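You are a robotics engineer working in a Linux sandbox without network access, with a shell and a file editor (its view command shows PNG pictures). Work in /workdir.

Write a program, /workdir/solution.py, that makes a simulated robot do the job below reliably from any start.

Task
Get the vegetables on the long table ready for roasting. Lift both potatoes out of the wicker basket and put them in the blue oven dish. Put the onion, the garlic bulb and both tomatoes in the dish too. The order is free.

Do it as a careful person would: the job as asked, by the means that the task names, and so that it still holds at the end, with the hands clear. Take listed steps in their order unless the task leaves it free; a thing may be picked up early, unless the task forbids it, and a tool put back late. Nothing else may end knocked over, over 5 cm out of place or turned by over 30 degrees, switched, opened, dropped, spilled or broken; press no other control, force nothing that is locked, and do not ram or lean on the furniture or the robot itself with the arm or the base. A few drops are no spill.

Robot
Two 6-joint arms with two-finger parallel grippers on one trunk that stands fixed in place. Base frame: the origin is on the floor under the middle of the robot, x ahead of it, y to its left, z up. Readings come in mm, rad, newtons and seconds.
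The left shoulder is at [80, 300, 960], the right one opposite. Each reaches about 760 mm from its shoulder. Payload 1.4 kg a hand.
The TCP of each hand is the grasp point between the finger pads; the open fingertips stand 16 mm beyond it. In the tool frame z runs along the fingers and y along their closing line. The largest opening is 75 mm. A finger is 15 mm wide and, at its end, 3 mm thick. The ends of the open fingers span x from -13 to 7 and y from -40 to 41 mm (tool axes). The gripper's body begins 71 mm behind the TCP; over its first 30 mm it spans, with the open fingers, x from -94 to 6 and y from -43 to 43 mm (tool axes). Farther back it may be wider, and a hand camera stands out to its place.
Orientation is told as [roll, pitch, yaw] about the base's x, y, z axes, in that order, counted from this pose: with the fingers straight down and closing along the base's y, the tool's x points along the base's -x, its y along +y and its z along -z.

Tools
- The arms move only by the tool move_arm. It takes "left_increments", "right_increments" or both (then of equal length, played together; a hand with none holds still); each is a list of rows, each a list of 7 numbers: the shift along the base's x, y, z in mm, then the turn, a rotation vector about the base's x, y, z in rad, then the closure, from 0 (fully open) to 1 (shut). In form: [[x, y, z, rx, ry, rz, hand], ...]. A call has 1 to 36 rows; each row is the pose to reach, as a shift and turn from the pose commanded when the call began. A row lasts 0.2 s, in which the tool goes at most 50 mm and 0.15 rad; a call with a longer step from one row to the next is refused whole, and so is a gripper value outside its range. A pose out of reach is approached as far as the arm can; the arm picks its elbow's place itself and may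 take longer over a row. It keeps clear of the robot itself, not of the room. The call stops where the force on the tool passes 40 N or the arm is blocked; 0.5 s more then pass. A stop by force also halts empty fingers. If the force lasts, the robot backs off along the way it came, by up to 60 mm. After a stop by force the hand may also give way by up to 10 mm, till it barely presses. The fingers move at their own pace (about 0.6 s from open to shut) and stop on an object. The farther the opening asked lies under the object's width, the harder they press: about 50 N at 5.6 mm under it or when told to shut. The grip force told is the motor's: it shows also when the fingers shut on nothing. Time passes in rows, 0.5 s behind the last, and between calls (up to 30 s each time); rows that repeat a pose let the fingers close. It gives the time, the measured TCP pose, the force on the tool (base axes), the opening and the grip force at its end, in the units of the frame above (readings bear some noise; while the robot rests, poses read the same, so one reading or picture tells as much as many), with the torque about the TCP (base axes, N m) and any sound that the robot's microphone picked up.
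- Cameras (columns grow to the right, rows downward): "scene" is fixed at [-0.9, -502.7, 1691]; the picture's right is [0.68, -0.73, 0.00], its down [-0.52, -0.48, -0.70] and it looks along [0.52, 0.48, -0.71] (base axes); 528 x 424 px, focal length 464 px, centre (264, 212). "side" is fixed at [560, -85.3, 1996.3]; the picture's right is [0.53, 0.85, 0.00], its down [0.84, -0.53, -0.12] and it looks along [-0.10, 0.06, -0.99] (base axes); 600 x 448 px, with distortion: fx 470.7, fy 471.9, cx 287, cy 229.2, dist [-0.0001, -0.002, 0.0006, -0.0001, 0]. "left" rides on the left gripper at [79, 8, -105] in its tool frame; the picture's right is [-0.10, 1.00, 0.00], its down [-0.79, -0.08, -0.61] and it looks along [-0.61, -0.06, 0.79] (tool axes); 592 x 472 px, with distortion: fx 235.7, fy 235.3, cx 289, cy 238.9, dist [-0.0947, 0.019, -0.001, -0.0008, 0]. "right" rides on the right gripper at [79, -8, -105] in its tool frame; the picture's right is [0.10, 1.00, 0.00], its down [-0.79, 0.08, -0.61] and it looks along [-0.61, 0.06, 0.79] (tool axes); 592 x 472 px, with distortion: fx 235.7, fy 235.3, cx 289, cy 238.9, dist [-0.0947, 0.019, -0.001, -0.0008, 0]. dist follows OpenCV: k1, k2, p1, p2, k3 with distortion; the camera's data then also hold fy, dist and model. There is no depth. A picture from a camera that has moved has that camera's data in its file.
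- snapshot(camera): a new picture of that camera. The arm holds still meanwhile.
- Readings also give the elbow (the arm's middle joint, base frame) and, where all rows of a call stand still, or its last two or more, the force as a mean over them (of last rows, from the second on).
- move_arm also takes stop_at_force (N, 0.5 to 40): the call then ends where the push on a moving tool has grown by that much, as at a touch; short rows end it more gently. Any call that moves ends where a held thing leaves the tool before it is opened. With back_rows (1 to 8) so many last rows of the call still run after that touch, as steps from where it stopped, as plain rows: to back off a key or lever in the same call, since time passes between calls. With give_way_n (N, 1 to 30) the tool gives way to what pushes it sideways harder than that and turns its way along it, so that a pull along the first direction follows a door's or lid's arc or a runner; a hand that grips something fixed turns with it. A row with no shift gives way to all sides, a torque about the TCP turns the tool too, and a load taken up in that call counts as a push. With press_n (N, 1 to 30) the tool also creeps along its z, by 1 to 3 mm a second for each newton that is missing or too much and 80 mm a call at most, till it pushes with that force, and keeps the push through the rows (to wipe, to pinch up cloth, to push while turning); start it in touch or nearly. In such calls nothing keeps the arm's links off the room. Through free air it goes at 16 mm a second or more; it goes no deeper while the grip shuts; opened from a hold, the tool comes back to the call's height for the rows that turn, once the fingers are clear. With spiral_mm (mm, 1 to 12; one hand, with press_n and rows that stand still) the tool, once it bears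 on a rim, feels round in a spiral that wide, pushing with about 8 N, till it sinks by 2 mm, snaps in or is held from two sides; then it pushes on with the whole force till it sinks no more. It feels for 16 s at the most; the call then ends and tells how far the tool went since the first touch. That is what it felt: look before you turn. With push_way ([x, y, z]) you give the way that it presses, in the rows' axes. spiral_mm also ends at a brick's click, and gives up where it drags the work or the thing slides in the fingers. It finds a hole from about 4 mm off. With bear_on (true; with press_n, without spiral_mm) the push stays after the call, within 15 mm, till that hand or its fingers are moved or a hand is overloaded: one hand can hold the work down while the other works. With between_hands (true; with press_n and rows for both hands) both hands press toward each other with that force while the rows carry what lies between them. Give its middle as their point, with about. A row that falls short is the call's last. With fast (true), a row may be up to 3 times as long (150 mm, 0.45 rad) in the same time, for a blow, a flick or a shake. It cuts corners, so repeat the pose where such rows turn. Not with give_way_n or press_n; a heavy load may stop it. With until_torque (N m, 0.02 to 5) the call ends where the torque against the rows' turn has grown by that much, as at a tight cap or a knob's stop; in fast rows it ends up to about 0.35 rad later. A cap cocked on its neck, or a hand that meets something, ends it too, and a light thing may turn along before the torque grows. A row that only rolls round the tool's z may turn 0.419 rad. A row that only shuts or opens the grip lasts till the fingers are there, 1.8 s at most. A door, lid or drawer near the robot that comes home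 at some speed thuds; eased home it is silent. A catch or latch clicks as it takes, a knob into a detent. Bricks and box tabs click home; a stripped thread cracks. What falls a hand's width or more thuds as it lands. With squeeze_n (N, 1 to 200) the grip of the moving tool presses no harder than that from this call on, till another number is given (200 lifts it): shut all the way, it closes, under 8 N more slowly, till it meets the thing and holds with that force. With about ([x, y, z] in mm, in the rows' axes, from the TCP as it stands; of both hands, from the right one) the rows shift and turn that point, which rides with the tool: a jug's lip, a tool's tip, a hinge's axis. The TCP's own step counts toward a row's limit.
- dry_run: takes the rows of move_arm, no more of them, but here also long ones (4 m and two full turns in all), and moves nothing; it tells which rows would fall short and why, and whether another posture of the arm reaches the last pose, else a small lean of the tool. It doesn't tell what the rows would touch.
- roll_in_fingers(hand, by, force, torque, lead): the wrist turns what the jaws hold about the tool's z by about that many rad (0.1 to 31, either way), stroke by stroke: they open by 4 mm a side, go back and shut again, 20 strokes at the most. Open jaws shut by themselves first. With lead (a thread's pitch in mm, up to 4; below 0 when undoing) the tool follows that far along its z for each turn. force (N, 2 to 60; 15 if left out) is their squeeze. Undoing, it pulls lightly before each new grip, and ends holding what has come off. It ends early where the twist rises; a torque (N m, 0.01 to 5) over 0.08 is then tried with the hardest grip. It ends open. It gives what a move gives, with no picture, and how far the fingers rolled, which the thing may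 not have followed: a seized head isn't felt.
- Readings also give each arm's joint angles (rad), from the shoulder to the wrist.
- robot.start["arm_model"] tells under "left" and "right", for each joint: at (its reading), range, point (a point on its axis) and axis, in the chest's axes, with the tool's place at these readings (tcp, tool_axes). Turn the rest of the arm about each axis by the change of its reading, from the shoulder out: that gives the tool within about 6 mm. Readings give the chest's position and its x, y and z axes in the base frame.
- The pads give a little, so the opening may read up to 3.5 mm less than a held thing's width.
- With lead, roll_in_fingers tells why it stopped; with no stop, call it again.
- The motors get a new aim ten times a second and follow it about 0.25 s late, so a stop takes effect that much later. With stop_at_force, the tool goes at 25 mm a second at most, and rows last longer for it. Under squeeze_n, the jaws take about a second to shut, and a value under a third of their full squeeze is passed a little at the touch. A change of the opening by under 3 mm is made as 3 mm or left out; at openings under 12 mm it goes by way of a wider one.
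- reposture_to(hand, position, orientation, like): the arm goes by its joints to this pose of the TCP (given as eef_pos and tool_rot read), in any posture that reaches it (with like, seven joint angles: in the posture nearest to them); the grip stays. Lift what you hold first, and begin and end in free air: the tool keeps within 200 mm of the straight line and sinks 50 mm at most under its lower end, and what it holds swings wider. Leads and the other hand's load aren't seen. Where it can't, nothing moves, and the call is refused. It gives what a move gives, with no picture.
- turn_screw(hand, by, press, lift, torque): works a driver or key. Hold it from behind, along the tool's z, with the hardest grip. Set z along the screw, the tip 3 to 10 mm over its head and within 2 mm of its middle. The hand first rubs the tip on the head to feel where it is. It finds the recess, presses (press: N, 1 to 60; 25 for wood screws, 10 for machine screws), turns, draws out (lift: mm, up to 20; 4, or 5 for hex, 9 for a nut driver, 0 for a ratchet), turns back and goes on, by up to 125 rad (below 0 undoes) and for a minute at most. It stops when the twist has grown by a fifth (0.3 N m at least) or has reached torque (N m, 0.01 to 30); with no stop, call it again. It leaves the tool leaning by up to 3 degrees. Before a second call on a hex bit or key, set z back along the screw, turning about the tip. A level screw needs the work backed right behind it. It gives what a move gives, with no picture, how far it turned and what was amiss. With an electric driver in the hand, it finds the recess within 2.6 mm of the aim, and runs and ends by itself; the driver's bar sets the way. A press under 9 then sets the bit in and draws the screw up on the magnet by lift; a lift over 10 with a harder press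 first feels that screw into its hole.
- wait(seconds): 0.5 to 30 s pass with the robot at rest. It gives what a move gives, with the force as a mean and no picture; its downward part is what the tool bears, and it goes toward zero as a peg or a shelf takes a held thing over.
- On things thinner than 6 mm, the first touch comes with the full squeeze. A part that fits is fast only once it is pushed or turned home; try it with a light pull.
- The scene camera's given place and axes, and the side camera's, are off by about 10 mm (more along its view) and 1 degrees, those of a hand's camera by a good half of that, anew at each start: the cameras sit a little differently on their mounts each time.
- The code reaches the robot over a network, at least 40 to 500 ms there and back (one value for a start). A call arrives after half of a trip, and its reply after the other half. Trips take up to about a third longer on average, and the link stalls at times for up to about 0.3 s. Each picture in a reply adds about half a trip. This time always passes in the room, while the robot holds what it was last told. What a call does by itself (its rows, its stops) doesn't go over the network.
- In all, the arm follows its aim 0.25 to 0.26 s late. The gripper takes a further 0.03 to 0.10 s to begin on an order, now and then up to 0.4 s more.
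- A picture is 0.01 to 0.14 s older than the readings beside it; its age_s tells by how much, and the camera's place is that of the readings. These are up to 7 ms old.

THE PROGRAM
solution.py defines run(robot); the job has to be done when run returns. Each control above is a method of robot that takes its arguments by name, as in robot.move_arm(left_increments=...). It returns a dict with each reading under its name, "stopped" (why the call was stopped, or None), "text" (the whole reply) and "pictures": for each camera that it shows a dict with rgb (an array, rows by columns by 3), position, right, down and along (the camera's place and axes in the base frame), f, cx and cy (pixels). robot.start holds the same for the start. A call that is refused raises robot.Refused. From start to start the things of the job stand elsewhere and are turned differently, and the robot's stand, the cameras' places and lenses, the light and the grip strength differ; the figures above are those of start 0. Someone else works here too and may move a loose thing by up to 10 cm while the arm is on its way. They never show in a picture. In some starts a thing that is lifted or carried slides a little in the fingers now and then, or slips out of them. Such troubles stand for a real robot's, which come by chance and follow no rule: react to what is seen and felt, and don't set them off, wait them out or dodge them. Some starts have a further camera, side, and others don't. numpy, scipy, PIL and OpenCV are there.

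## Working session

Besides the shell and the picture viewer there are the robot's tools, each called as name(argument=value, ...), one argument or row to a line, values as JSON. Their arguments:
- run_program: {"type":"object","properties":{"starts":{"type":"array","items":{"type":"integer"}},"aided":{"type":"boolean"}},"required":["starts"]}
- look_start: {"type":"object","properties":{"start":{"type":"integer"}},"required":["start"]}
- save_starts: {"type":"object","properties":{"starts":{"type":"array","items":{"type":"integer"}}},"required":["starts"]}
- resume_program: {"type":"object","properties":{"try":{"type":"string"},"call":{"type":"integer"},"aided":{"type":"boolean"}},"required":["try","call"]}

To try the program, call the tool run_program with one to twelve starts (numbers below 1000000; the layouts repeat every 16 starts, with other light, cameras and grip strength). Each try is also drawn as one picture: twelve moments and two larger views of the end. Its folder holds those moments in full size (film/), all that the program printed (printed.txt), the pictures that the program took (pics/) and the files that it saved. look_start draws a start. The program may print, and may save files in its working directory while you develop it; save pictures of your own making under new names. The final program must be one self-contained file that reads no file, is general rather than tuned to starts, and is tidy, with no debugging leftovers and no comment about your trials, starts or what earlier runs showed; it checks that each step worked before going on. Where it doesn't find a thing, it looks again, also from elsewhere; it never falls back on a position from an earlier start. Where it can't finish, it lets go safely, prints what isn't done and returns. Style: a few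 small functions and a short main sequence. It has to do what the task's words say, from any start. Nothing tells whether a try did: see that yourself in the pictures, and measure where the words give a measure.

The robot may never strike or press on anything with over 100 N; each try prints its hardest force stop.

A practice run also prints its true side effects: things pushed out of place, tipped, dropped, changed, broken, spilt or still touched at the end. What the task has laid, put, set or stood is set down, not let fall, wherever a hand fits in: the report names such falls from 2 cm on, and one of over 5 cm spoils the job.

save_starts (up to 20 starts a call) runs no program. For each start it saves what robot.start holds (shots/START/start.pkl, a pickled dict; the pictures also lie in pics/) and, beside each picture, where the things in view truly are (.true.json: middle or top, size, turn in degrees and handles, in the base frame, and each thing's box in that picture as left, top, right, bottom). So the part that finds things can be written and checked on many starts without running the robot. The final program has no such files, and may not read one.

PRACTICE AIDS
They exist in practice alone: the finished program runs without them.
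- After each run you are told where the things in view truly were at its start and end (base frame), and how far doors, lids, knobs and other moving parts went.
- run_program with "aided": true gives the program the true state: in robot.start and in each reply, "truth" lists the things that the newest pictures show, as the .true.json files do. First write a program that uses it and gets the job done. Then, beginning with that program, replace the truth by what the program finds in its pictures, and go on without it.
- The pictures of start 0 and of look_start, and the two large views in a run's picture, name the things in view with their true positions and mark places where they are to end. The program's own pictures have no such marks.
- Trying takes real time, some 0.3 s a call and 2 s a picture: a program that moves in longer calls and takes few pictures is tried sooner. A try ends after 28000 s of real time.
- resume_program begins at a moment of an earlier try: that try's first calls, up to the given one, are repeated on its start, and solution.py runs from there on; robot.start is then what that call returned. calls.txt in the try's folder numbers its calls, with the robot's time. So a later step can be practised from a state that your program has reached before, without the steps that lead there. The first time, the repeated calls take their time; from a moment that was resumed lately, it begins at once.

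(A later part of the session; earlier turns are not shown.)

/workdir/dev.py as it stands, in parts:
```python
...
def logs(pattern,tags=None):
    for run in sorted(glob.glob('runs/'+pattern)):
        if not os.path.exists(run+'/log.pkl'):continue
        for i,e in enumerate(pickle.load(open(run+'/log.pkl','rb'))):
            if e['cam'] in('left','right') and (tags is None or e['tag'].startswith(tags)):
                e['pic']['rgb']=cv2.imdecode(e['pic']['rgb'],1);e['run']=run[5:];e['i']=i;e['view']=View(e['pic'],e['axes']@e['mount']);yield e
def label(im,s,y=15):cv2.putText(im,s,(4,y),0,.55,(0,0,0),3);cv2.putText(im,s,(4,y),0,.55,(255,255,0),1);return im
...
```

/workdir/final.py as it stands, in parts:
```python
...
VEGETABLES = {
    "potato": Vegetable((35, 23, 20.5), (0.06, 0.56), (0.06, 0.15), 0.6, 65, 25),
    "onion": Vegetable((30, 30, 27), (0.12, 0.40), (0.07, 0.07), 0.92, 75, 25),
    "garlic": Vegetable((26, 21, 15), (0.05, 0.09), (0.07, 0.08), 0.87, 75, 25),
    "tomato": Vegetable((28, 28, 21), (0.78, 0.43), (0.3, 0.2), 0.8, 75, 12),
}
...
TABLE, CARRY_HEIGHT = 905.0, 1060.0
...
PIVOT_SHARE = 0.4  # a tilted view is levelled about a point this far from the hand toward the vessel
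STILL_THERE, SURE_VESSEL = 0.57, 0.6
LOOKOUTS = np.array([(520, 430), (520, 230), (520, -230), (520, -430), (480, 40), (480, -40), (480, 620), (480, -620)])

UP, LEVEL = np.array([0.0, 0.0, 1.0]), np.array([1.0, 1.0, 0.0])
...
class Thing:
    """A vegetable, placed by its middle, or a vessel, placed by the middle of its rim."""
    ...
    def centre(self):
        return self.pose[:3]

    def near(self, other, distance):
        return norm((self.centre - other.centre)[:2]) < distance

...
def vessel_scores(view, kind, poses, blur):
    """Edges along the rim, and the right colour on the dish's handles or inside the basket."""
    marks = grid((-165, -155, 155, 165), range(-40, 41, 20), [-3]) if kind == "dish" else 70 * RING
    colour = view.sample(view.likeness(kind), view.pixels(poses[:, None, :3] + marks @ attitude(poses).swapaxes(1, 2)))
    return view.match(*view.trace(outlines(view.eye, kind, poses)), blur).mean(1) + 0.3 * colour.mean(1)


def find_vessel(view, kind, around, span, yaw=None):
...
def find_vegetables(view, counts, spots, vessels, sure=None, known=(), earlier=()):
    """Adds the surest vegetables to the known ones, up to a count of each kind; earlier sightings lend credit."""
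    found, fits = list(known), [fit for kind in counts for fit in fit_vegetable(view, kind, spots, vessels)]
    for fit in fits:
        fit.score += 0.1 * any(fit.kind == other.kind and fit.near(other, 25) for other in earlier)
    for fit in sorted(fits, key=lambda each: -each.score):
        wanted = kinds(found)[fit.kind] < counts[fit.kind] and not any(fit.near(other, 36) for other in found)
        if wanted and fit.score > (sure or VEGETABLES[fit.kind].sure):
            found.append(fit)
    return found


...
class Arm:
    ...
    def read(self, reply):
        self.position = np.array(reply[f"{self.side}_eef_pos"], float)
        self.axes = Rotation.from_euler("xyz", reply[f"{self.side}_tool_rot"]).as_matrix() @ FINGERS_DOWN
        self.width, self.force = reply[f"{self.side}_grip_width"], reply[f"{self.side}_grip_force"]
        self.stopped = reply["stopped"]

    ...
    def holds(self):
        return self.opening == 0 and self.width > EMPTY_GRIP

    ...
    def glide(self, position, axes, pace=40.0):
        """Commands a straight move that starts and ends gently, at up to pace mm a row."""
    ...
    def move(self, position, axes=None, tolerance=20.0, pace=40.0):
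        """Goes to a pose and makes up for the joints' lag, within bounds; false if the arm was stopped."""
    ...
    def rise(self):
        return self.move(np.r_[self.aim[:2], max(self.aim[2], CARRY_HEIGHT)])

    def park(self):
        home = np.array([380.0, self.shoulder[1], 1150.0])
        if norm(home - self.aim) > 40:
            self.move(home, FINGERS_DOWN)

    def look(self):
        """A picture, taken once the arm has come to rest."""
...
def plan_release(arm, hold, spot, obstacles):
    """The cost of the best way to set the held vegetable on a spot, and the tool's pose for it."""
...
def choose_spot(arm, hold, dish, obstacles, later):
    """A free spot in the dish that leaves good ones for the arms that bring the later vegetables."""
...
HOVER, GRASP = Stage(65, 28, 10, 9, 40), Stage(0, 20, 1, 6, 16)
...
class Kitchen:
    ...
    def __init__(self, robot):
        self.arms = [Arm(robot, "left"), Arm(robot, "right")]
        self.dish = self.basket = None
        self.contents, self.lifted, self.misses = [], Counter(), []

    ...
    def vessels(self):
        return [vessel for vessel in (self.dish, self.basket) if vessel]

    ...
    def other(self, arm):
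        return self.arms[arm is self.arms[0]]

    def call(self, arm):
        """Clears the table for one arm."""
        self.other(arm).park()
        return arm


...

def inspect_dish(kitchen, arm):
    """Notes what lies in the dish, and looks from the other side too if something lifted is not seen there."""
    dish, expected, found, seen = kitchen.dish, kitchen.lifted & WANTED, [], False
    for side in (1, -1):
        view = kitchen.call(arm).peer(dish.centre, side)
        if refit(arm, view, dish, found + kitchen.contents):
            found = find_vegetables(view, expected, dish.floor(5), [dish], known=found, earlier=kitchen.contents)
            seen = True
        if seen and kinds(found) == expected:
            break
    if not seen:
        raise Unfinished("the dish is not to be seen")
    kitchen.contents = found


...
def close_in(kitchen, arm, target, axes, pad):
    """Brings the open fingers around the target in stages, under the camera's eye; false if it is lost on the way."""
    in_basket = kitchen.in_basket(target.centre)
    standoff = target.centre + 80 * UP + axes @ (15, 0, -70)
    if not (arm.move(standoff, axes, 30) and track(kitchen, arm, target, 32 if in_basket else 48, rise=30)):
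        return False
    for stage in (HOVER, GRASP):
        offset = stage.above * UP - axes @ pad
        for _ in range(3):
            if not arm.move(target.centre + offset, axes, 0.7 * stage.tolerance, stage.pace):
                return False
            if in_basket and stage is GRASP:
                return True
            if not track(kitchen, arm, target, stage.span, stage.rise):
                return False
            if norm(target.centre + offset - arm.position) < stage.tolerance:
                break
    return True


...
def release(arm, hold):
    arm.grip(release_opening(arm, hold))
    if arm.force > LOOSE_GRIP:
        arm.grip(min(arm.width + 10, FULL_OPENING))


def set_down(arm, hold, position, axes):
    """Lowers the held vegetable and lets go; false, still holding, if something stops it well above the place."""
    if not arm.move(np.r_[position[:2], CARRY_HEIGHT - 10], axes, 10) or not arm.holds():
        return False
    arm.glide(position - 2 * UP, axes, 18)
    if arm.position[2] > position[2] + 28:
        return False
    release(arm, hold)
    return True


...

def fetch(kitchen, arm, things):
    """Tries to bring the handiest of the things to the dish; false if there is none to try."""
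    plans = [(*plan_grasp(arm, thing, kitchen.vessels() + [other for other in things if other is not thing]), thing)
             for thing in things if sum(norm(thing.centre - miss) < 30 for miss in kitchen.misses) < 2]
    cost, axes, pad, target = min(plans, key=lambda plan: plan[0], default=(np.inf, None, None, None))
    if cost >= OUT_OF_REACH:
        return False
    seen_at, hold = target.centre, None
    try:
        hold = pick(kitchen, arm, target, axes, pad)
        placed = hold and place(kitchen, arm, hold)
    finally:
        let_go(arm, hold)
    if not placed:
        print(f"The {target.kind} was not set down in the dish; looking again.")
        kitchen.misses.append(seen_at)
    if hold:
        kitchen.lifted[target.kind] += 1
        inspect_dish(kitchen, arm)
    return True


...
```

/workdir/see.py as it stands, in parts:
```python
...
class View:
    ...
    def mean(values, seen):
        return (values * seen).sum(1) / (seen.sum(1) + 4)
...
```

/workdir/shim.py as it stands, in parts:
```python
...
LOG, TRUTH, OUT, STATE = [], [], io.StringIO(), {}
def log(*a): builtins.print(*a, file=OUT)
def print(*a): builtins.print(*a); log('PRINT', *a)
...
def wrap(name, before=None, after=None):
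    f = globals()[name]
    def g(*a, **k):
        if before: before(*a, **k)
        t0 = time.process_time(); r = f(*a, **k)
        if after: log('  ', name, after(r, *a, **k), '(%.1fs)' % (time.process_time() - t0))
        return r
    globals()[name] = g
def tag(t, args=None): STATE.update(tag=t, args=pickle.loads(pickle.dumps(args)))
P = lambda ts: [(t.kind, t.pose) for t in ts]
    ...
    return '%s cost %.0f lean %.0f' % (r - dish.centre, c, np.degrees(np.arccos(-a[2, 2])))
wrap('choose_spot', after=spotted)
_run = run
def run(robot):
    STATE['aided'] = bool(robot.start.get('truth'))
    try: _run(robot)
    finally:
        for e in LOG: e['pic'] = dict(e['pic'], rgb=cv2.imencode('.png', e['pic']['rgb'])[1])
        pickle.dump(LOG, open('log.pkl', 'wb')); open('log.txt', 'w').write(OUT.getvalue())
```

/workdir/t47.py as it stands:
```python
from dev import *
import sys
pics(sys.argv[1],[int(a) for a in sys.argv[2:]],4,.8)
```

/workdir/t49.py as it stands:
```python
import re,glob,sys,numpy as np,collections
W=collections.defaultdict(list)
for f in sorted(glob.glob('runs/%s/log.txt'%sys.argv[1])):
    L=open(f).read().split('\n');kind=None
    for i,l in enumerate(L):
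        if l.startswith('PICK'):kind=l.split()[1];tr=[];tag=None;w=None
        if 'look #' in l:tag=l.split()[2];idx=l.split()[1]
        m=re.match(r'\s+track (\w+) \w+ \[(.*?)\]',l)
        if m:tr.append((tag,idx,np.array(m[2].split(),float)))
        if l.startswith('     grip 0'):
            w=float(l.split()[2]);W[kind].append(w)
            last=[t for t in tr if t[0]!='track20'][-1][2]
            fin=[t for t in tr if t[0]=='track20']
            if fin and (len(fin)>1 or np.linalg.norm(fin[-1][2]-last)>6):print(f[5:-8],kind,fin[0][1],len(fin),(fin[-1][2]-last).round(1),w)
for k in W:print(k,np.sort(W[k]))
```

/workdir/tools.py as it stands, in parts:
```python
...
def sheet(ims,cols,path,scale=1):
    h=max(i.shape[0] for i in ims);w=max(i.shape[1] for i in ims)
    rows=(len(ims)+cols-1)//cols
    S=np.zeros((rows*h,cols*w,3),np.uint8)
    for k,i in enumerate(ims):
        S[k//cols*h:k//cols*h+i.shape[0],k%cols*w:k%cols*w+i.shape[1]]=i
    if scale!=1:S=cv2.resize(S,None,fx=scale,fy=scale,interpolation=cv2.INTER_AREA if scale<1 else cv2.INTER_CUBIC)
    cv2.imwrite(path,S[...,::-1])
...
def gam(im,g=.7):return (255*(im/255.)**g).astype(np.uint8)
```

View /workdir/v/a.png

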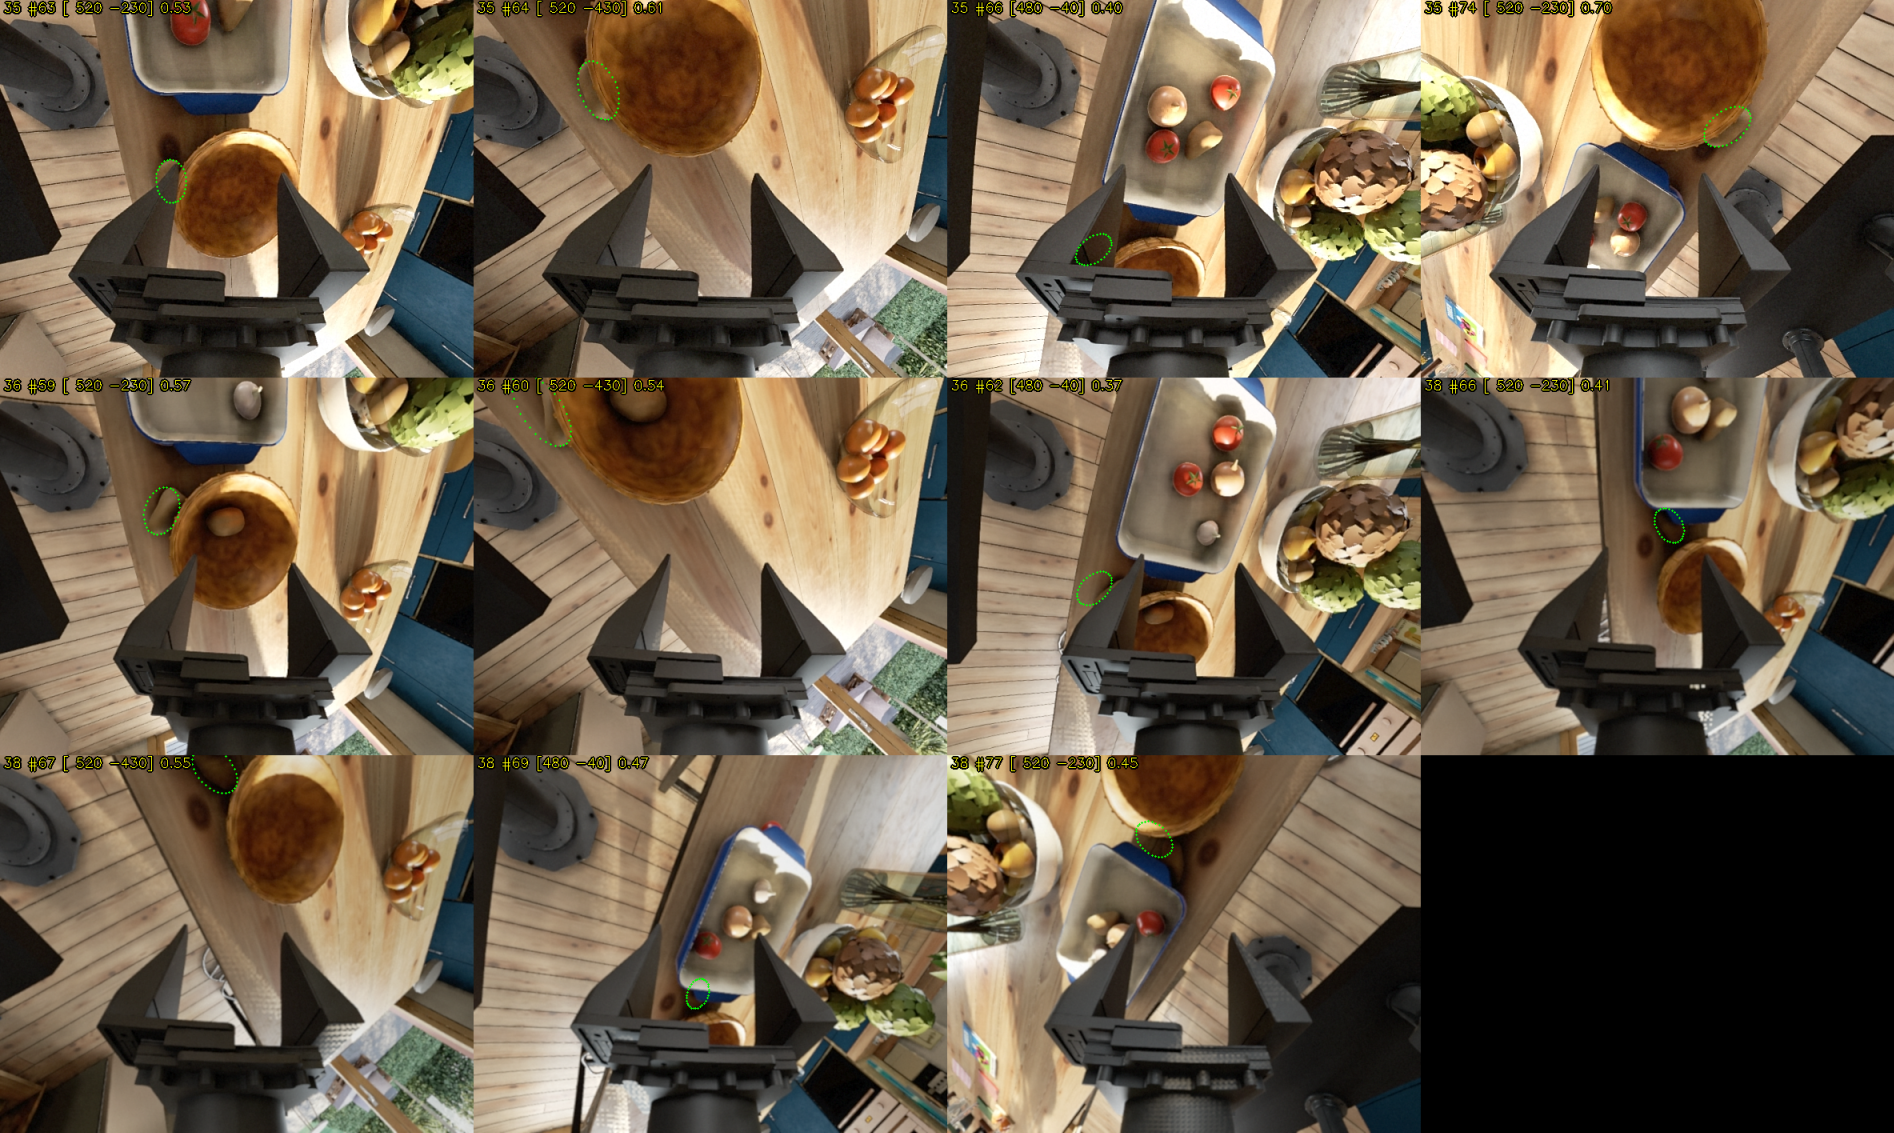

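```bash
cd /workdir; cp final.py final_v4.py; python - <<'E'
s=open('final.py').read()
def rep(a,b):
    global s
    assert s.count(a)==1,a
    s=s.replace(a,b)
rep("(0.06, 0.15), 0.6, 65, 25)","(0.06, 0.15), 0.72, 65, 25)")
rep("STILL_THERE, SURE_VESSEL = 0.57, 0.6\n","STILL_THERE, SURE_VESSEL = 0.65, 0.6\nBLOCKED = 29.0  # a hand that stays this far above its goal has met something else\n")
rep("fit.score += 0.1 * any(fit.kind == other.kind and fit.near(other, 25) for other in earlier)","fit.score += 0.2 * any(fit.kind == other.kind and fit.near(other, 30) for other in earlier)")
rep('''        self.dish = self.basket = None
''','''        self.dish = self.basket = self.at_work = self.watched = None
''')
rep('''        """Clears the table for one arm."""
        self.other(arm).park()
''','''        """Clears the table for one arm. The arms' readings differ, so it has to see the dish for itself."""
        if arm is not self.at_work:
            self.other(arm).park()
            self.at_work, self.watched = arm, None
''')
rep('''def inspect_dish(kitchen, arm):''','''def watch_dish(kitchen, arm):
    """A picture by the other, resting hand, and the dish's pose in it."""
    view, dish = kitchen.other(arm).look(), kitchen.dish
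    return view, find_vessel(view, "dish", dish.centre, (125, 125), dish.pose[3]).pose


def dish_moved(kitchen, arm):
    """Whether the resting hand sees the dish clearly elsewhere than at the last inspection."""
    views, poses = zip(kitchen.watched, watch_dish(kitchen, arm))
    before, now = (vessel_scores(view, "dish", np.array(poses), 2) for view in views)
    return min(before[0] - before[1], now[1] - now[0]) > 0.25


def inspect_dish(kitchen, arm):''')
rep('''    kitchen.contents = found
''','''    kitchen.contents, kitchen.watched = found, watch_dish(kitchen, arm)
''')
rep('''            if in_basket and stage is GRASP:
                return True
''','''            if arm.position[2] > target.centre[2] + offset[2] + BLOCKED:
                return False
            if in_basket and stage is GRASP:
                return True
''')
a=s.index('def set_down(');b=s.index('def fetch(')
s=s[:a]+'''def carry(arm, position, axes):
    """Lifts the held vegetable and takes it straight to above a place; false if it is lost on the way."""
    above = np.r_[position[:2], CARRY_HEIGHT - 10]
    return arm.rise() and arm.holds() and arm.move(above, axes, 10) and arm.holds()


def set_down(arm, hold, position, axes):
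    """Lowers the held vegetable and lets go; false if it is lost or something stops it well above the place."""
    arm.glide(position - 4 * UP, axes, 18)
    if not arm.holds() or arm.position[2] > position[2] + BLOCKED:
        return False
    release(arm, hold)
    return True


def place(kitchen, arm, hold):
    """Sets the held vegetable on a free spot of the dish; false if it did not get there."""
    due = kitchen.due() - Counter([hold.kind])
    later = [arm if (kind == "potato") == (hold.kind == "potato") else kitchen.other(arm) for kind in due.elements()]
    obstacles = kitchen.vessels() + kitchen.contents
    for _ in range(3):
        spot = choose_spot(arm, hold, kitchen.dish, obstacles, later)
        _, position, axes = plan_release(arm, hold, spot, obstacles)
        if not carry(arm, position, axes) or dish_moved(kitchen, arm):
            break
        there = Thing(hold.kind, np.r_[spot + VEGETABLES[hold.kind].radii[2] * UP, 0, 0, 0, 1])
        if set_down(arm, hold, position, axes):
            kitchen.contents.append(there)
            return True
        obstacles.append(there)
    return False


def let_go(arm, hold):
    """Puts back what the hand still holds, and lifts the hand clear."""
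    if hold and arm.holds() and carry(arm, *hold.source):
        set_down(arm, hold, *hold.source)
    if hold and arm.opening == 0:
        release(arm, hold)
    arm.rise()


'''+s[b:]
rep('''    seen_at, hold = target.centre, None
''','''    if not kitchen.watched:
        inspect_dish(kitchen, arm)
    seen_at, hold = target.centre, None
''')
open('final.py','w').write(s)
s=open('shim.py').read()
rep("wrap('choose_spot', after=spotted)","""wrap('choose_spot', after=spotted)
_watch = watch_dish
def watch_dish(k, arm):
    old = dict(STATE); tag('watch', (P(k.vessels()),)); r = _watch(k, arm); STATE.update(old); STATE['watch'] = r; return r
def moved(r, k, arm):
    views, poses = zip(k.watched, STATE['watch'])
    return '%s %s shift %s' % ('!! MOVED' if r else 'still', ['%.2f' % x for v in views for x in vessel_scores(v, 'dish', np.array(poses), 2)], (poses[1] - poses[0])[:3])
wrap('dish_moved', after=moved)""")
open('shim.py','w').write(s)
E
awk 'length>120{print FILENAME":"NR": "$0}' final.py; cat final.py shim.py > solution.py; python -c "import solution"
```

```text
(no output)
```

run_program(
  starts=[40,41,42,43,44,45,46,47,53,55],
  aided=true,
)

```text
start 40: the program ran to its end; ended at 427 s after 224 calls; force stops 0; side effects: none; picture: runs/016_start40/film.png
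truly, at the start (base frame, mm): potato middle [508.0, -299.0, 933.0], turned 176.0 degrees; oven dish middle [490.0, -30.0, 935.0], turned -90.0 degrees; potato middle [511.0, -362.0, 934.0], turned 177.0 degrees; onion middle [550.0, 220.0, 932.0], turned 180.0 degrees; garlic bulb middle [430.0, 220.0, 925.0], turned 180.0 degrees; tomato middle [550.0, 330.0, 928.0], turned -180.0 degrees; tomato middle [417.0, 340.0, 928.0], turned -130.0 degrees; fruit basket middle [510.0, -330.0, 948.0], turned 180.0 degrees
truly, at the end (base frame, mm): potato middle [541.0, -47.0, 933.0], turned 176.0 degrees; oven dish middle [490.0, -30.0, 935.0], turned -90.0 degrees; potato middle [535.0, -119.0, 933.0], turned -136.0 degrees; onion middle [474.0, -46.0, 938.0], turned 162.0 degrees; garlic bulb middle [464.0, 47.0, 931.0], turned 150.0 degrees; tomato middle [525.0, 34.0, 934.0], turned 148.0 degrees; tomato middle [453.0, -110.0, 934.0], turned -169.0 degrees; fruit basket middle [510.0, -326.0, 948.0], turned 178.0 degrees; kiwi middle [737.0, -119.0, 1025.0], turned -43.0 degrees; apple middle [722.0, -67.0, 1007.0], turned -73.0 degrees
All six vegetables are in the dish.

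start 41: the program ran to its end; ended at 426 s after 220 calls; force stops 0; side effects: none; picture: runs/016_start41/film.png
truly, at the start (base frame, mm): potato middle [558.0, -249.0, 933.0], turned 176.0 degrees; oven dish middle [540.0, 20.0, 935.0], turned -90.0 degrees; potato middle [561.0, -312.0, 934.0], turned 177.0 degrees; onion middle [520.0, 365.0, 932.0], turned -12.0 degrees; garlic bulb middle [480.0, 270.0, 925.0], turned 180.0 degrees; tomato middle [600.0, 380.0, 928.0], turned -180.0 degrees; tomato middle [472.0, 476.0, 928.0], turned 18.0 degrees; fruit basket middle [560.0, -280.0, 948.0], turned 180.0 degrees
truly, at the end (base frame, mm): potato middle [578.0, -51.0, 933.0], turned 166.0 degrees; oven dish middle [540.0, 20.0, 935.0], turned -90.0 degrees; potato middle [610.0, 14.0, 933.0], turned -124.0 degrees; onion middle [597.0, 74.0, 938.0], turned -44.0 degrees; garlic bulb middle [494.0, 97.0, 931.0], turned 159.0 degrees; tomato middle [516.0, 26.0, 934.0], turned 140.0 degrees; tomato middle [511.0, -55.0, 934.0], turned -32.0 degrees; fruit basket middle [559.0, -281.0, 948.0], turned -179.0 degrees
All six vegetables are in the dish.

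start 42: the program ran to its end; ended at 421 s after 226 calls; force stops 0; side effects: none; picture: runs/016_start42/film.png
truly, at the start (base frame, mm): potato middle [558.0, -249.0, 933.0], turned 176.0 degrees; oven dish middle [540.0, 20.0, 935.0], turned -90.0 degrees; potato middle [561.0, -312.0, 934.0], turned 177.0 degrees; onion middle [600.0, 270.0, 932.0], turned 180.0 degrees; garlic bulb middle [480.0, 270.0, 925.0], turned 180.0 degrees; tomato middle [511.0, 480.0, 928.0], turned 95.0 degrees; tomato middle [500.0, 394.0, 928.0], turned -109.0 degrees; fruit basket middle [560.0, -280.0, 948.0], turned 180.0 degrees
truly, at the end (base frame, mm): potato middle [572.0, -56.0, 933.0], turned 155.0 degrees; oven dish middle [540.0, 20.0, 935.0], turned -90.0 degrees; potato middle [580.0, 15.0, 933.0], turned -137.0 degrees; onion middle [519.0, 79.0, 938.0], turned 169.0 degrees; garlic bulb middle [527.0, 15.0, 931.0], turned 153.0 degrees; tomato middle [581.0, 100.0, 934.0], turned 43.0 degrees; tomato middle [505.0, -58.0, 934.0], turned -141.0 degrees; fruit basket middle [560.0, -281.0, 948.0], turned -179.0 degrees
All six vegetables are in the dish.

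start 43: the program ran to its end; ended at 476 s after 251 calls; force stops 0; side effects: none; picture: runs/016_start43/film.png
truly, at the start (base frame, mm): potato middle [608.0, -349.0, 933.0], turned 176.0 degrees; oven dish middle [590.0, -80.0, 935.0], turned -90.0 degrees; potato middle [611.0, -412.0, 934.0], turned 177.0 degrees; onion middle [650.0, 170.0, 932.0], turned 180.0 degrees; garlic bulb middle [530.0, 170.0, 925.0], turned 180.0 degrees; tomato middle [547.0, 298.0, 928.0], turned -102.0 degrees; tomato middle [473.0, 387.0, 928.0], turned 96.0 degrees; fruit basket middle [610.0, -380.0, 948.0], turned 180.0 degrees
truly, at the end (base frame, mm): potato middle [644.0, -64.0, 933.0], turned -148.0 degrees; oven dish middle [590.0, -80.0, 935.0], turned -90.0 degrees; potato middle [606.0, -174.0, 933.0], turned -159.0 degrees; onion middle [627.0, 13.0, 938.0], turned 128.0 degrees; garlic bulb middle [565.0, -22.0, 931.0], turned 177.0 degrees; tomato middle [590.0, -86.0, 934.0], turned -136.0 degrees; tomato middle [559.0, -147.0, 934.0], turned 63.0 degrees; fruit basket middle [609.0, -383.0, 948.0], turned 180.0 degrees
All six vegetables are in the dish.

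start 44: the program ran to its end; ended at 443 s after 236 calls; force stops 0; side effects: none; picture: runs/016_start44/film.png
truly, at the start (base frame, mm): potato middle [558.0, -299.0, 933.0], turned 176.0 degrees; oven dish middle [540.0, -30.0, 935.0], turned -90.0 degrees; potato middle [561.0, -362.0, 934.0], turned 177.0 degrees; onion middle [600.0, 220.0, 932.0], turned 180.0 degrees; garlic bulb middle [480.0, 220.0, 925.0], turned 180.0 degrees; tomato middle [600.0, 330.0, 928.0], turned -180.0 degrees; tomato middle [494.0, 401.0, 928.0], turned 138.0 degrees; fruit basket middle [560.0, -330.0, 948.0], turned 180.0 degrees
truly, at the end (base frame, mm): potato middle [596.0, -31.0, 933.0], turned -157.0 degrees; oven dish middle [540.0, -30.0, 935.0], turned -90.0 degrees; potato middle [565.0, -115.0, 933.0], turned -148.0 degrees; onion middle [568.0, 33.0, 938.0], turned 151.0 degrees; garlic bulb middle [486.0, 46.0, 931.0], turned 148.0 degrees; tomato middle [497.0, -26.0, 934.0], turned 142.0 degrees; tomato middle [482.0, -109.0, 934.0], turned 73.0 degrees; fruit basket middle [564.0, -333.0, 948.0], turned 171.0 degrees
All six vegetables are in the dish.

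start 45: the program ran to its end; ended at 437 s after 229 calls; force stops 0; side effects: none; picture: runs/016_start45/film.png
truly, at the start (base frame, mm): potato middle [558.0, -299.0, 933.0], turned 176.0 degrees; oven dish middle [540.0, -30.0, 935.0], turned -90.0 degrees; potato middle [561.0, -362.0, 934.0], turned 177.0 degrees; onion middle [600.0, 220.0, 932.0], turned 180.0 degrees; garlic bulb middle [480.0, 220.0, 925.0], turned 180.0 degrees; tomato middle [533.0, 358.0, 928.0], turned 103.0 degrees; tomato middle [416.0, 446.0, 928.0], turned 104.0 degrees; fruit basket middle [560.0, -330.0, 948.0], turned 180.0 degrees
truly, at the end (base frame, mm): potato middle [587.0, -24.0, 933.0], turned -145.0 degrees; oven dish middle [540.0, -30.0, 935.0], turned -90.0 degrees; potato middle [555.0, -100.0, 933.0], turned -165.0 degrees; onion middle [505.0, -48.0, 938.0], turned 166.0 degrees; garlic bulb middle [488.0, 46.0, 931.0], turned 149.0 degrees; tomato middle [547.0, 25.0, 934.0], turned 67.0 degrees; tomato middle [488.0, -108.0, 936.0], turned 69.0 degrees; fruit basket middle [559.0, -330.0, 948.0], turned 178.0 degrees
All six vegetables are in the dish.

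start 46: the program ran to its end; ended at 446 s after 232 calls; force stops 0; side effects: none; picture: runs/016_start46/film.png
truly, at the start (base frame, mm): potato middle [558.0, -349.0, 933.0], turned 176.0 degrees; oven dish middle [540.0, -80.0, 935.0], turned -90.0 degrees; potato middle [561.0, -412.0, 934.0], turned 177.0 degrees; onion middle [600.0, 170.0, 932.0], turned 180.0 degrees; garlic bulb middle [480.0, 170.0, 925.0], turned 180.0 degrees; tomato middle [504.0, 369.0, 928.0], turned -136.0 degrees; tomato middle [487.0, 242.0, 928.0], turned 70.0 degrees; fruit basket middle [560.0, -380.0, 948.0], turned 180.0 degrees
truly, at the end (base frame, mm): potato middle [580.0, -92.0, 933.0], turned 174.0 degrees; oven dish middle [540.0, -80.0, 935.0], turned -90.0 degrees; potato middle [553.0, -158.0, 933.0], turned -157.0 degrees; onion middle [589.0, 12.0, 938.0], turned 138.0 degrees; garlic bulb middle [491.0, -9.0, 931.0], turned -176.0 degrees; tomato middle [499.0, -155.0, 935.0], turned -151.0 degrees; tomato middle [518.0, -67.0, 936.0], turned 50.0 degrees; fruit basket middle [561.0, -380.0, 948.0], turned 177.0 degrees; kiwi middle [787.0, -169.0, 1025.0], turned -43.0 degrees
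All six vegetables are in the dish.

start 47: the program ran to its end; ended at 541 s after 236 calls; force stops 0; side effects: none; picture: runs/016_start47/film.png
truly, at the start (base frame, mm): potato middle [558.0, -299.0, 933.0], turned 176.0 degrees; oven dish middle [540.0, -30.0, 935.0], turned -90.0 degrees; potato middle [561.0, -362.0, 934.0], turned 177.0 degrees; onion middle [600.0, 220.0, 932.0], turned 180.0 degrees; garlic bulb middle [480.0, 220.0, 925.0], turned 180.0 degrees; tomato middle [540.0, 313.0, 928.0], turned -1.0 degrees; tomato middle [487.0, 447.0, 928.0], turned -145.0 degrees; fruit basket middle [560.0, -330.0, 948.0], turned 180.0 degrees
truly, at the end (base frame, mm): potato middle [601.0, -18.0, 933.0], turned -156.0 degrees; oven dish middle [540.0, -30.0, 935.0], turned -90.0 degrees; potato middle [568.0, -92.0, 933.0], turned -151.0 degrees; onion middle [507.0, -33.0, 938.0], turned 143.0 degrees; garlic bulb middle [491.0, 37.0, 931.0], turned -150.0 degrees; tomato middle [568.0, 45.0, 934.0], turned -39.0 degrees; tomato middle [501.0, -95.0, 934.0], turned -167.0 degrees; fruit basket middle [559.0, -330.0, 948.0], turned 179.0 degrees
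All six vegetables are in the dish.

start 53: the program ran to its end; ended at 496 s after 273 calls; force stops 0; side effects: none; picture: runs/016_start53/film.png
truly, at the start (base frame, mm): potato middle [608.0, -249.0, 933.0], turned 176.0 degrees; oven dish middle [590.0, 20.0, 935.0], turned -90.0 degrees; potato middle [611.0, -312.0, 934.0], turned 177.0 degrees; onion middle [650.0, 270.0, 932.0], turned 180.0 degrees; garlic bulb middle [530.0, 270.0, 925.0], turned 180.0 degrees; tomato middle [564.0, 384.0, 928.0], turned 123.0 degrees; tomato middle [519.0, 478.0, 928.0], turned 99.0 degrees; fruit basket middle [610.0, -280.0, 948.0], turned 180.0 degrees
truly, at the end (base frame, mm): potato middle [616.0, 32.0, 933.0], turned -117.0 degrees; oven dish middle [590.0, 20.0, 935.0], turned -90.0 degrees; potato middle [580.0, -79.0, 933.0], turned -144.0 degrees; onion middle [526.0, 43.0, 938.0], turned -167.0 degrees; garlic bulb middle [582.0, 99.0, 931.0], turned -138.0 degrees; tomato middle [543.0, -32.0, 934.0], turned 97.0 degrees; tomato middle [637.0, -26.0, 933.0], turned 6.0 degrees; fruit basket middle [612.0, -286.0, 948.0], turned 180.0 degrees
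All six vegetables are in the dish.

start 55: the program ran to its end; ended at 537 s after 274 calls; force stops 0; side effects: none; picture: runs/016_start55/film.png
truly, at the start (base frame, mm): potato middle [558.0, -349.0, 933.0], turned 176.0 degrees; oven dish middle [540.0, -80.0, 935.0], turned -90.0 degrees; potato middle [561.0, -412.0, 934.0], turned 177.0 degrees; onion middle [600.0, 170.0, 932.0], turned 180.0 degrees; garlic bulb middle [480.0, 170.0, 925.0], turned 180.0 degrees; tomato middle [600.0, 280.0, 928.0], turned -180.0 degrees; tomato middle [493.0, 331.0, 928.0], turned -63.0 degrees; fruit basket middle [560.0, -380.0, 948.0], turned 180.0 degrees
truly, at the end (base frame, mm): potato middle [584.0, -73.0, 933.0], turned -145.0 degrees; oven dish middle [540.0, -80.0, 935.0], turned -90.0 degrees; potato middle [573.0, -152.0, 933.0], turned -158.0 degrees; onion middle [537.0, 15.0, 938.0], turned 125.0 degrees; garlic bulb middle [488.0, 2.0, 931.0], turned -165.0 degrees; tomato middle [533.0, -51.0, 934.0], turned 160.0 degrees; tomato middle [512.0, -140.0, 933.0], turned -95.0 degrees; fruit basket middle [562.0, -385.0, 948.0], turned 176.0 degrees; kiwi middle [787.0, -169.0, 1025.0], turned -43.0 degrees
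All six vegetables are in the dish.
```

```bash
cd /workdir; grep -h '!!\|PRINT The' runs/016*/log.txt | cut -c1-200; grep -h dish_moved runs/016*/log.txt | python -c "
import sys,re,numpy as np
np.set_printoptions(precision=2,suppress=True,linewidth=200)
A=np.array([[float(x) for x in re.findall(r\"'(.*?)'\",l)] for l in sys.stdin]);m=np.minimum(A[:,0]-A[:,1],A[:,3]-A[:,2]);print(len(A),np.sort(m)[-8:],np.sort(A[:,0])[:8],np.sort(A[:,3])[:8])"
grep -h DOWN runs/016*/log.txt | python -c "
import sys,re,numpy as np,collections
np.set_printoptions(precision=1,suppress=True,linewidth=200)
D=collections.defaultdict(list)
for l in sys.stdin:
    m=re.search(r'DOWN (\w+) true z above rest (\S+) vs planned in dish \[(.*?)\]',l);D[m[1]].append([*map(float,m[3].split()),float(m[2])])
for k,v in D.items():v=np.array(v);print(k,v.mean(0),v.std(0),abs(v).max(0))"
for f in runs/016*/log.txt; do echo -n "$(grep -c '[0-9] dish waited' $f)/$(grep -c 'survey waited' $f) "; done; echo; python t49.py '016*' | tail -12
cat > t56.py <<'E'
from dev import *
# emulate a moved dish: pair watch pictures of runs whose dish stands elsewhere
W={}
for e in logs('016*',('watch',)):
    W.setdefault((e['run'],e['cam']),[]).append(e)
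keys=list(W)
out=[]
for a in keys:
    for b in keys:
        if a[1]!=b[1] or a[0]>=b[0]:continue
        e0,e1=W[a][0],W[b][1]
        d=Thing(*e0['args'][0][0]);shift=Thing(*e1['args'][0][0]).centre-d.centre
        if len(out)>45 or abs(shift).max()>115:continue
        views=[e0['view'],e1['view']];poses=np.array([find_vessel(v,'dish',d.centre,(125,125),d.pose[3]).pose for v in views])
        s0,s1=(vessel_scores(v,'dish',poses,2) for v in views);out.append((round(norm(shift[:2])),round(float(min(s0[0]-s0[1],s1[1]-s1[0])),2)))
print(sorted(out))
es=[W[k][i] for k in keys[:4] for i in(0,1)]
sheet([label(gam(e['pic']['rgb'],.8),'%s #%d'%(e['run'],e['i'])) for e in es],4,'v/a.png',.7)
E
OMP_NUM_THREADS=1 python t56.py
```

```text
60 [0.   0.   0.   0.01 0.01 0.03 0.07 0.12] [0.78 0.78 0.82 0.83 0.83 0.83 0.83 0.85] [0.68 0.73 0.74 0.75 0.76 0.77 0.78 0.78]
potato [-10.6  -5.2   4.4] [9.4 4.6 1.2] [30.3 16.7  6. ]
tomato [-10.6   3.2   5.7] [7.1 4.4 6.4] [24.  14.8 33. ]
onion [-4.   0.6  2. ] [4.7 3.1 1. ] [14.9  6.1  4. ]
garlic [-8.5  2.9  9.1] [6.3 3.9 3. ] [21.6  9.7 14. ]
8/5 8/4 8/5 8/5 8/5 8/5 8/5 8/5 8/5 8/5 
016_start53 garlic #51 3 [ 13.5   5.9 -10.9] 44.7
016_start53 onion #62 3 [ 8.   3.1 -1.9] 58.5
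016_start55 tomato #33 2 [-6.1  0.  -7.8] 49.0
016_start55 tomato #42 2 [-7.7  1.  -9.7] 48.4
016_start55 onion #53 2 [ -2.8   3.5 -11. ] 58.9
016_start55 garlic #64 1 [-4.9  0.9 -3.4] 46.5
potato [40.6 41.8 42.4 42.8 42.9 43.3 43.7 43.8 45.4 46.8 47.1 47.3 47.5 47.6
 47.7 47.9 48.  48.3 48.3 48.6]
tomato [45.8 47.2 48.1 48.2 48.3 48.4 48.8 49.  49.  49.  49.1 49.3 49.3 49.4
 50.2 50.2 50.2 50.4 50.4 51.2]
onion [56.7 58.5 58.5 58.9 59.3 59.9 60.  60.1 60.3 60.5]
garlic [44.7 44.9 46.4 46.5 46.8 47.6 47.6 47.7 47.9 48. ]
[(3, 0.5), (5, 0.44), (38, 0.47), (43, 0.57), (44, 0.56), (45, 0.59), (47, 0.76), (48, 0.46), (48, 0.53), (48, 0.65), (48, 0.65), (48, 0.67), (48, 0.74), (49, 0.53), (49, 0.53), (50, 0.54), (50, 0.68), (51, 0.38), (51, 0.6), (53, 0.52), (53, 0.72), (54, 0.69), (55, 0.61), (66, 0.52), (66, 0.75), (67, 0.64), (69, 0.65), (69, 0.66), (71, 0.62), (76, 0.69), (79, 0.69), (95, 0.8), (98, 0.75), (99, 0.32), (102, 0.57), (104, 0.72), (104, 0.86), (105, 0.73), (106, 0.75), (108, 0.49), (109, 0.65), (113, 0.73), (118, 0.84), (121, 0.59), (121, 0.71), (122, 0.74)]
```

View /workdir/v/a.png

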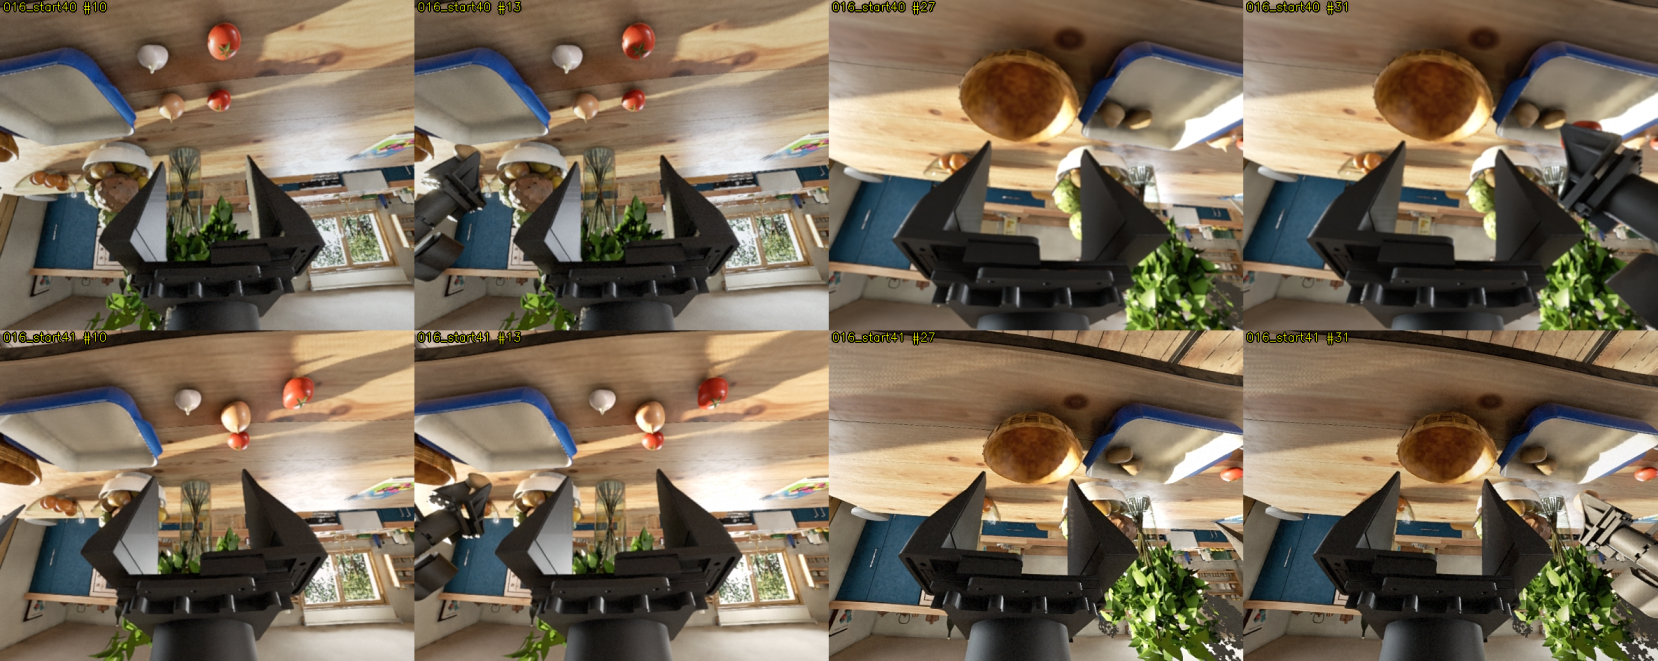

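```bash
cd /workdir; f=$(grep -l 'above rest 33' runs/016*/log.txt); echo $f; grep -B32 -A10 'above rest 33' $f | grep 'find_vegetables\|choose_spot\|DOWN\|pick\|glide\|grip\|look.*d[io]\|refit' | cut -c1-260; grep -A6 '[0-9] dish waited' $f | grep 'find_vegetables\|refit' | cut -c1-330
```

```text
runs/016_start53/log.txt
     glide left [516.  473.  985.9] err [ 0.9 -1.1  2.8] rot [0.1 0.3 0.3] F [2.8, 0.4, 2.4] w 74.9 t 208.2  
     glide left [521.7 471.3 920.8] err [-0.7  1.1  4.9] rot [ 0.2 -0.6  0.1] F [3.0, -0.1, 2.2] w 74.9 t 212.3  
     glide left [522.4 470.2 915.8] err [-1.8  1.3  8.2] rot [ 0.2 -0.6  0. ] F [2.0, 1.4, 5.4] w 74.9 t 213.9  
     glide left [528.3 474.3 905.3] err [-7.3 -2.1 18.6] rot [-0.1  0.4  0.1] F [-3.0, -0.5, 4.9] w 74.9 t 217.2  
     glide left [533.9 477.7 901.5] err [-12.4  -5.1  22.3] rot [-0.1  0.3 -0.2] F [-5.2, -1.5, 7.1] w 74.9 t 218.8  
     glide left [536.5 480.6 901.5] err [-12.7  -5.4  25. ] rot [-0.  -0.8 -0.5] F [-13.5, -5.5, 3.4] w 74.9 t 220.5  
     glide left [540.9 485.4 898.9] err [-18.8  -9.9  24.7] rot [-1.   0.9 -0.8] F [-6.7, -3.1, 7.4] w 74.9 t 225.0  
     glide left [540.9 489.  898.9] err [-18.8 -13.   24.6] rot [-1.4  0.8 -0.9] F [-5.6, -2.3, 7.1] w 74.9 t 226.7  
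     glide left [540.9 489.1 898.9] err [-18.1 -13.   25.1] rot [-1.4  0.8 -0.9] F [-5.8, -3.1, 8.5] w 74.9 t 228.3  
     grip 0 50.2 9.1 
   pick [-13.    0.   17.3] (1.2s)
   choose_spot [ 45.8 -28.7 -54. ] cost 44 lean 46 (0.6s)
     glide left [ 540.9  489.1 1060. ] err [ 0.  -0.2 -5. ] rot [-0.6  1.  -0.2] F [-6.3, -2.7, -4.7] w 50.2 t 235.8  
     glide left [ 625.3    9.1 1050. ] err [-3.2  4.1 -6.1] rot [0.1 1.5 0.3] F [1.7, -0.5, -0.7] w 50.2 t 241.8  
     glide left [625.3   9.1 925.3] err [ 5.4 -1.4 20.3] rot [-1.4 -2.6 -0.1] F [-7.7, 3.3, 0.7] w 49.9 t 248.4  
    look #35 down waited 1.3
   DOWN tomato true z above rest 33 vs planned in dish [-12.8   7.7] in tool [-16.9  -7.  -13.3]
     grip 61 61.1 0.1 
     glide left [ 625.3    9.1 1060. ] err [ 1.4  0.5 -9.2] rot [ 0.4  1.  -0.1] F [-1.4, 0.6, -1.5] w 61.1 t 253.5  
     glide left [ 505.6   79.6 1114.8] err [ 2.9 -1.4 -7.2] rot [ 0.3  0.5 -0.2] F [6.9, -1.6, 3.6] w 74.9 t 259.9  
    look #36 dish waited 1.3
   refit True dish [584.8  22.3 956.3] s0.00 err [-5.2  2.3 -8.7] (0.9s)
   find_vegetables tomato [641.6 -21.5 916.7] s1.19 err [  4.6   4.5 -16.3] | potato [620.4  41.2 922.9] s1.09 err [  4.4   9.2 -10.1] | potato [582.  -82.5 923.3] s0.96 err [ 2.  -3.5 -9.7] (0.4s)
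   refit True dish [584.7  34.6 975.7] s0.00 err [-5.3 14.6 10.7] (0.6s)
   find_vegetables  (0.0s)
   refit True dish [581.3  32.5 975.1] s0.00 err [-8.7 12.5 10.1] (0.8s)
   find_vegetables potato [617.1  55.5 941.2] s1.00 err [ 1.1 23.5  8.2] (0.3s)
   refit True dish [585.7  33.9 976. ] s0.00 err [-4.3 13.9 11. ] (0.9s)
   find_vegetables potato [588.8 -55.6 942.7] s1.03 err [ 8.8 23.4  9.7] | potato [619.8  59.3 941.9] s0.99 err [ 3.8 27.3  8.9] (0.4s)
   refit True dish [593.6  21.6 956.7] s0.00 err [ 3.6  1.6 -8.3] (1.0s)
   find_vegetables potato [587.3 -76.7 922.5] s1.03 err [  7.3   2.3 -10.5] | potato [607.9  39.2 922.9] s1.01 err [ -8.1   7.2 -10.1] (0.4s)
   refit True dish [584.8  22.3 956.3] s0.00 err [-5.2  2.3 -8.7] (0.9s)
   find_vegetables tomato [641.6 -21.5 916.7] s1.19 err [  4.6   4.5 -16.3] | potato [620.4  41.2 922.9] s1.09 err [  4.4   9.2 -10.1] | potato [582.  -82.5 923.3] s0.96 err [ 2.  -3.5 -9.7] (0.4s)
   refit True dish [594.5  25.2 956.1] s0.00 err [ 4.5  5.2 -8.9] (0.8s)
   find_vegetables tomato [551.5 -28.3 925.8] s1.40 err [ 8.5  3.7 -8.2] | tomato [649.4 -20.  916.4] s1.19 err [ 12.4   6.  -16.6] | potato [627.7  49.4 923.3] s0.99 err [11.7 17.4 -9.7] | potato [589.2 -73.5 922.4] s0.92 err [  9.2   5.5 -10.6] (0.3s)
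   refit True dish [584.5  23.5 956.1] s0.00 err [-5.5  3.5 -8.9] (0.9s)
   find_vegetables tomato [546.7 -31.  925.3] s1.40 err [ 3.7  1.  -8.7] | garlic [581.3 101.7 913. ] s1.29 err [ -0.7   2.7 -18. ] | tomato [641.9 -21.4 915.6] s1.20 err [  4.9   4.6 -17.4] | potato [620.4  42.3 922.8] s1.06 err [  4.4  10.3 -10.2] | potato [581.1 -83.  922.7] s0.90 err [  1.1  -4.  -10.3] (0.7s)
   refit True dish [595.1  25.2 955.9] s0.00 err [ 5.1  5.2 -9.1] (1.0s)
```

```bash
cd /workdir; python t47.py 016_start53 31 32 33 35 36 ; cat > t57.py <<'E'
import re,glob,sys,numpy as np,collections
np.set_printoptions(precision=0,suppress=True,linewidth=200)
vec=lambda s:np.array(s.split(),float)
R=collections.defaultdict(list)
for f in sorted(glob.glob('runs/%s/log.txt'%sys.argv[1])):
    up=-1
    for l in open(f):
        if l.startswith('PICK'):kind=l.split()[1]
        if 'glide' in l:err=vec(re.search(r'err \[(.*?)\]',l)[1])
        if l.startswith('   pick ['):pad=vec(re.search(r'\[(.*?)\]',l)[1])
        if 'choose_spot' in l:cost,lean=re.search(r'cost (\d+) lean (\d+)',l).groups()
        if 'DOWN' in l:up=int(l.split()[6])
        if l.startswith('   place True'):R[kind].append((round(err[2]-4),round(pad[2]),up,int(cost),int(lean)))
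for k in R:print(k,'(above plan, pad z, above rest, cost, lean)',sorted(R[k]))
E
python t57.py '016*'
```

```text
potato (above plan, pad z, above rest, cost, lean) [(-4, 19, 6, 9, 25), (-4, 20, 4, 11, 29), (-3, 10, 2, 18, 36), (-3, 12, 2, 13, 31), (-2, 7, 4, 9, 17), (-1, 11, 4, 16, 25), (-1, 16, 4, 15, 23), (-1, 16, 4, 24, 46), (0, 11, 4, 14, 23), (0, 16, 6, 23, 36), (1, 12, 4, 16, 28), (1, 13, 4, 21, 32), (2, 14, 6, 23, 39), (2, 17, 4, 11, 27), (3, 13, 4, 10, 27), (3, 15, 6, 26, 37), (5, 13, 6, 25, 38), (7, 10, 4, 58, 53), (8, 10, 4, 16, 34), (9, 8, 6, 31, 43)]
tomato (above plan, pad z, above rest, cost, lean) [(-1, 0, 4, 25, 45), (-1, 5, 4, 16, 34), (0, 5, 5, 35, 38), (1, 1, 3, 76, 49), (1, 4, 4, 39, 38), (1, 9, 5, 34, 37), (2, 3, 4, 21, 27), (3, 0, 6, 65, 49), (3, 6, 4, 15, 27), (4, -2, 3, 95, 49), (4, 5, 3, 9, 23), (6, 0, 8, 163, 51), (6, 1, 5, 29, 32), (6, 2, 5, 26, 30), (6, 3, 2, 7, 23), (6, 5, 4, 27, 27), (6, 5, 5, 23, 30), (8, 2, 2, 17, 25), (8, 2, 4, 48, 40), (16, 17, 33, 44, 46)]
onion (above plan, pad z, above rest, cost, lean) [(-3, -2, 3, 49, 33), (-3, 2, 3, 44, 47), (-2, 7, 1, 9, 29), (0, -1, 4, 13, 30), (1, 6, 2, 24, 36), (3, 4, 1, 7, 19), (5, 5, 1, 11, 29), (6, 5, 2, 9, 23), (7, 6, 2, 20, 29), (8, 1, 1, 11, 26)]
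garlic (above plan, pad z, above rest, cost, lean) [(-3, 15, 12, 11, 29), (-1, 26, 14, 7, 17), (0, 7, 7, 11, 15), (1, 7, 8, 32, 22), (3, 5, 14, 28, 26), (3, 6, 9, 35, 38), (5, 7, 6, 3, 9), (7, 4, 9, 44, 23), (7, 8, 6, 5, 13), (10, 3, 6, 35, 9)]
```

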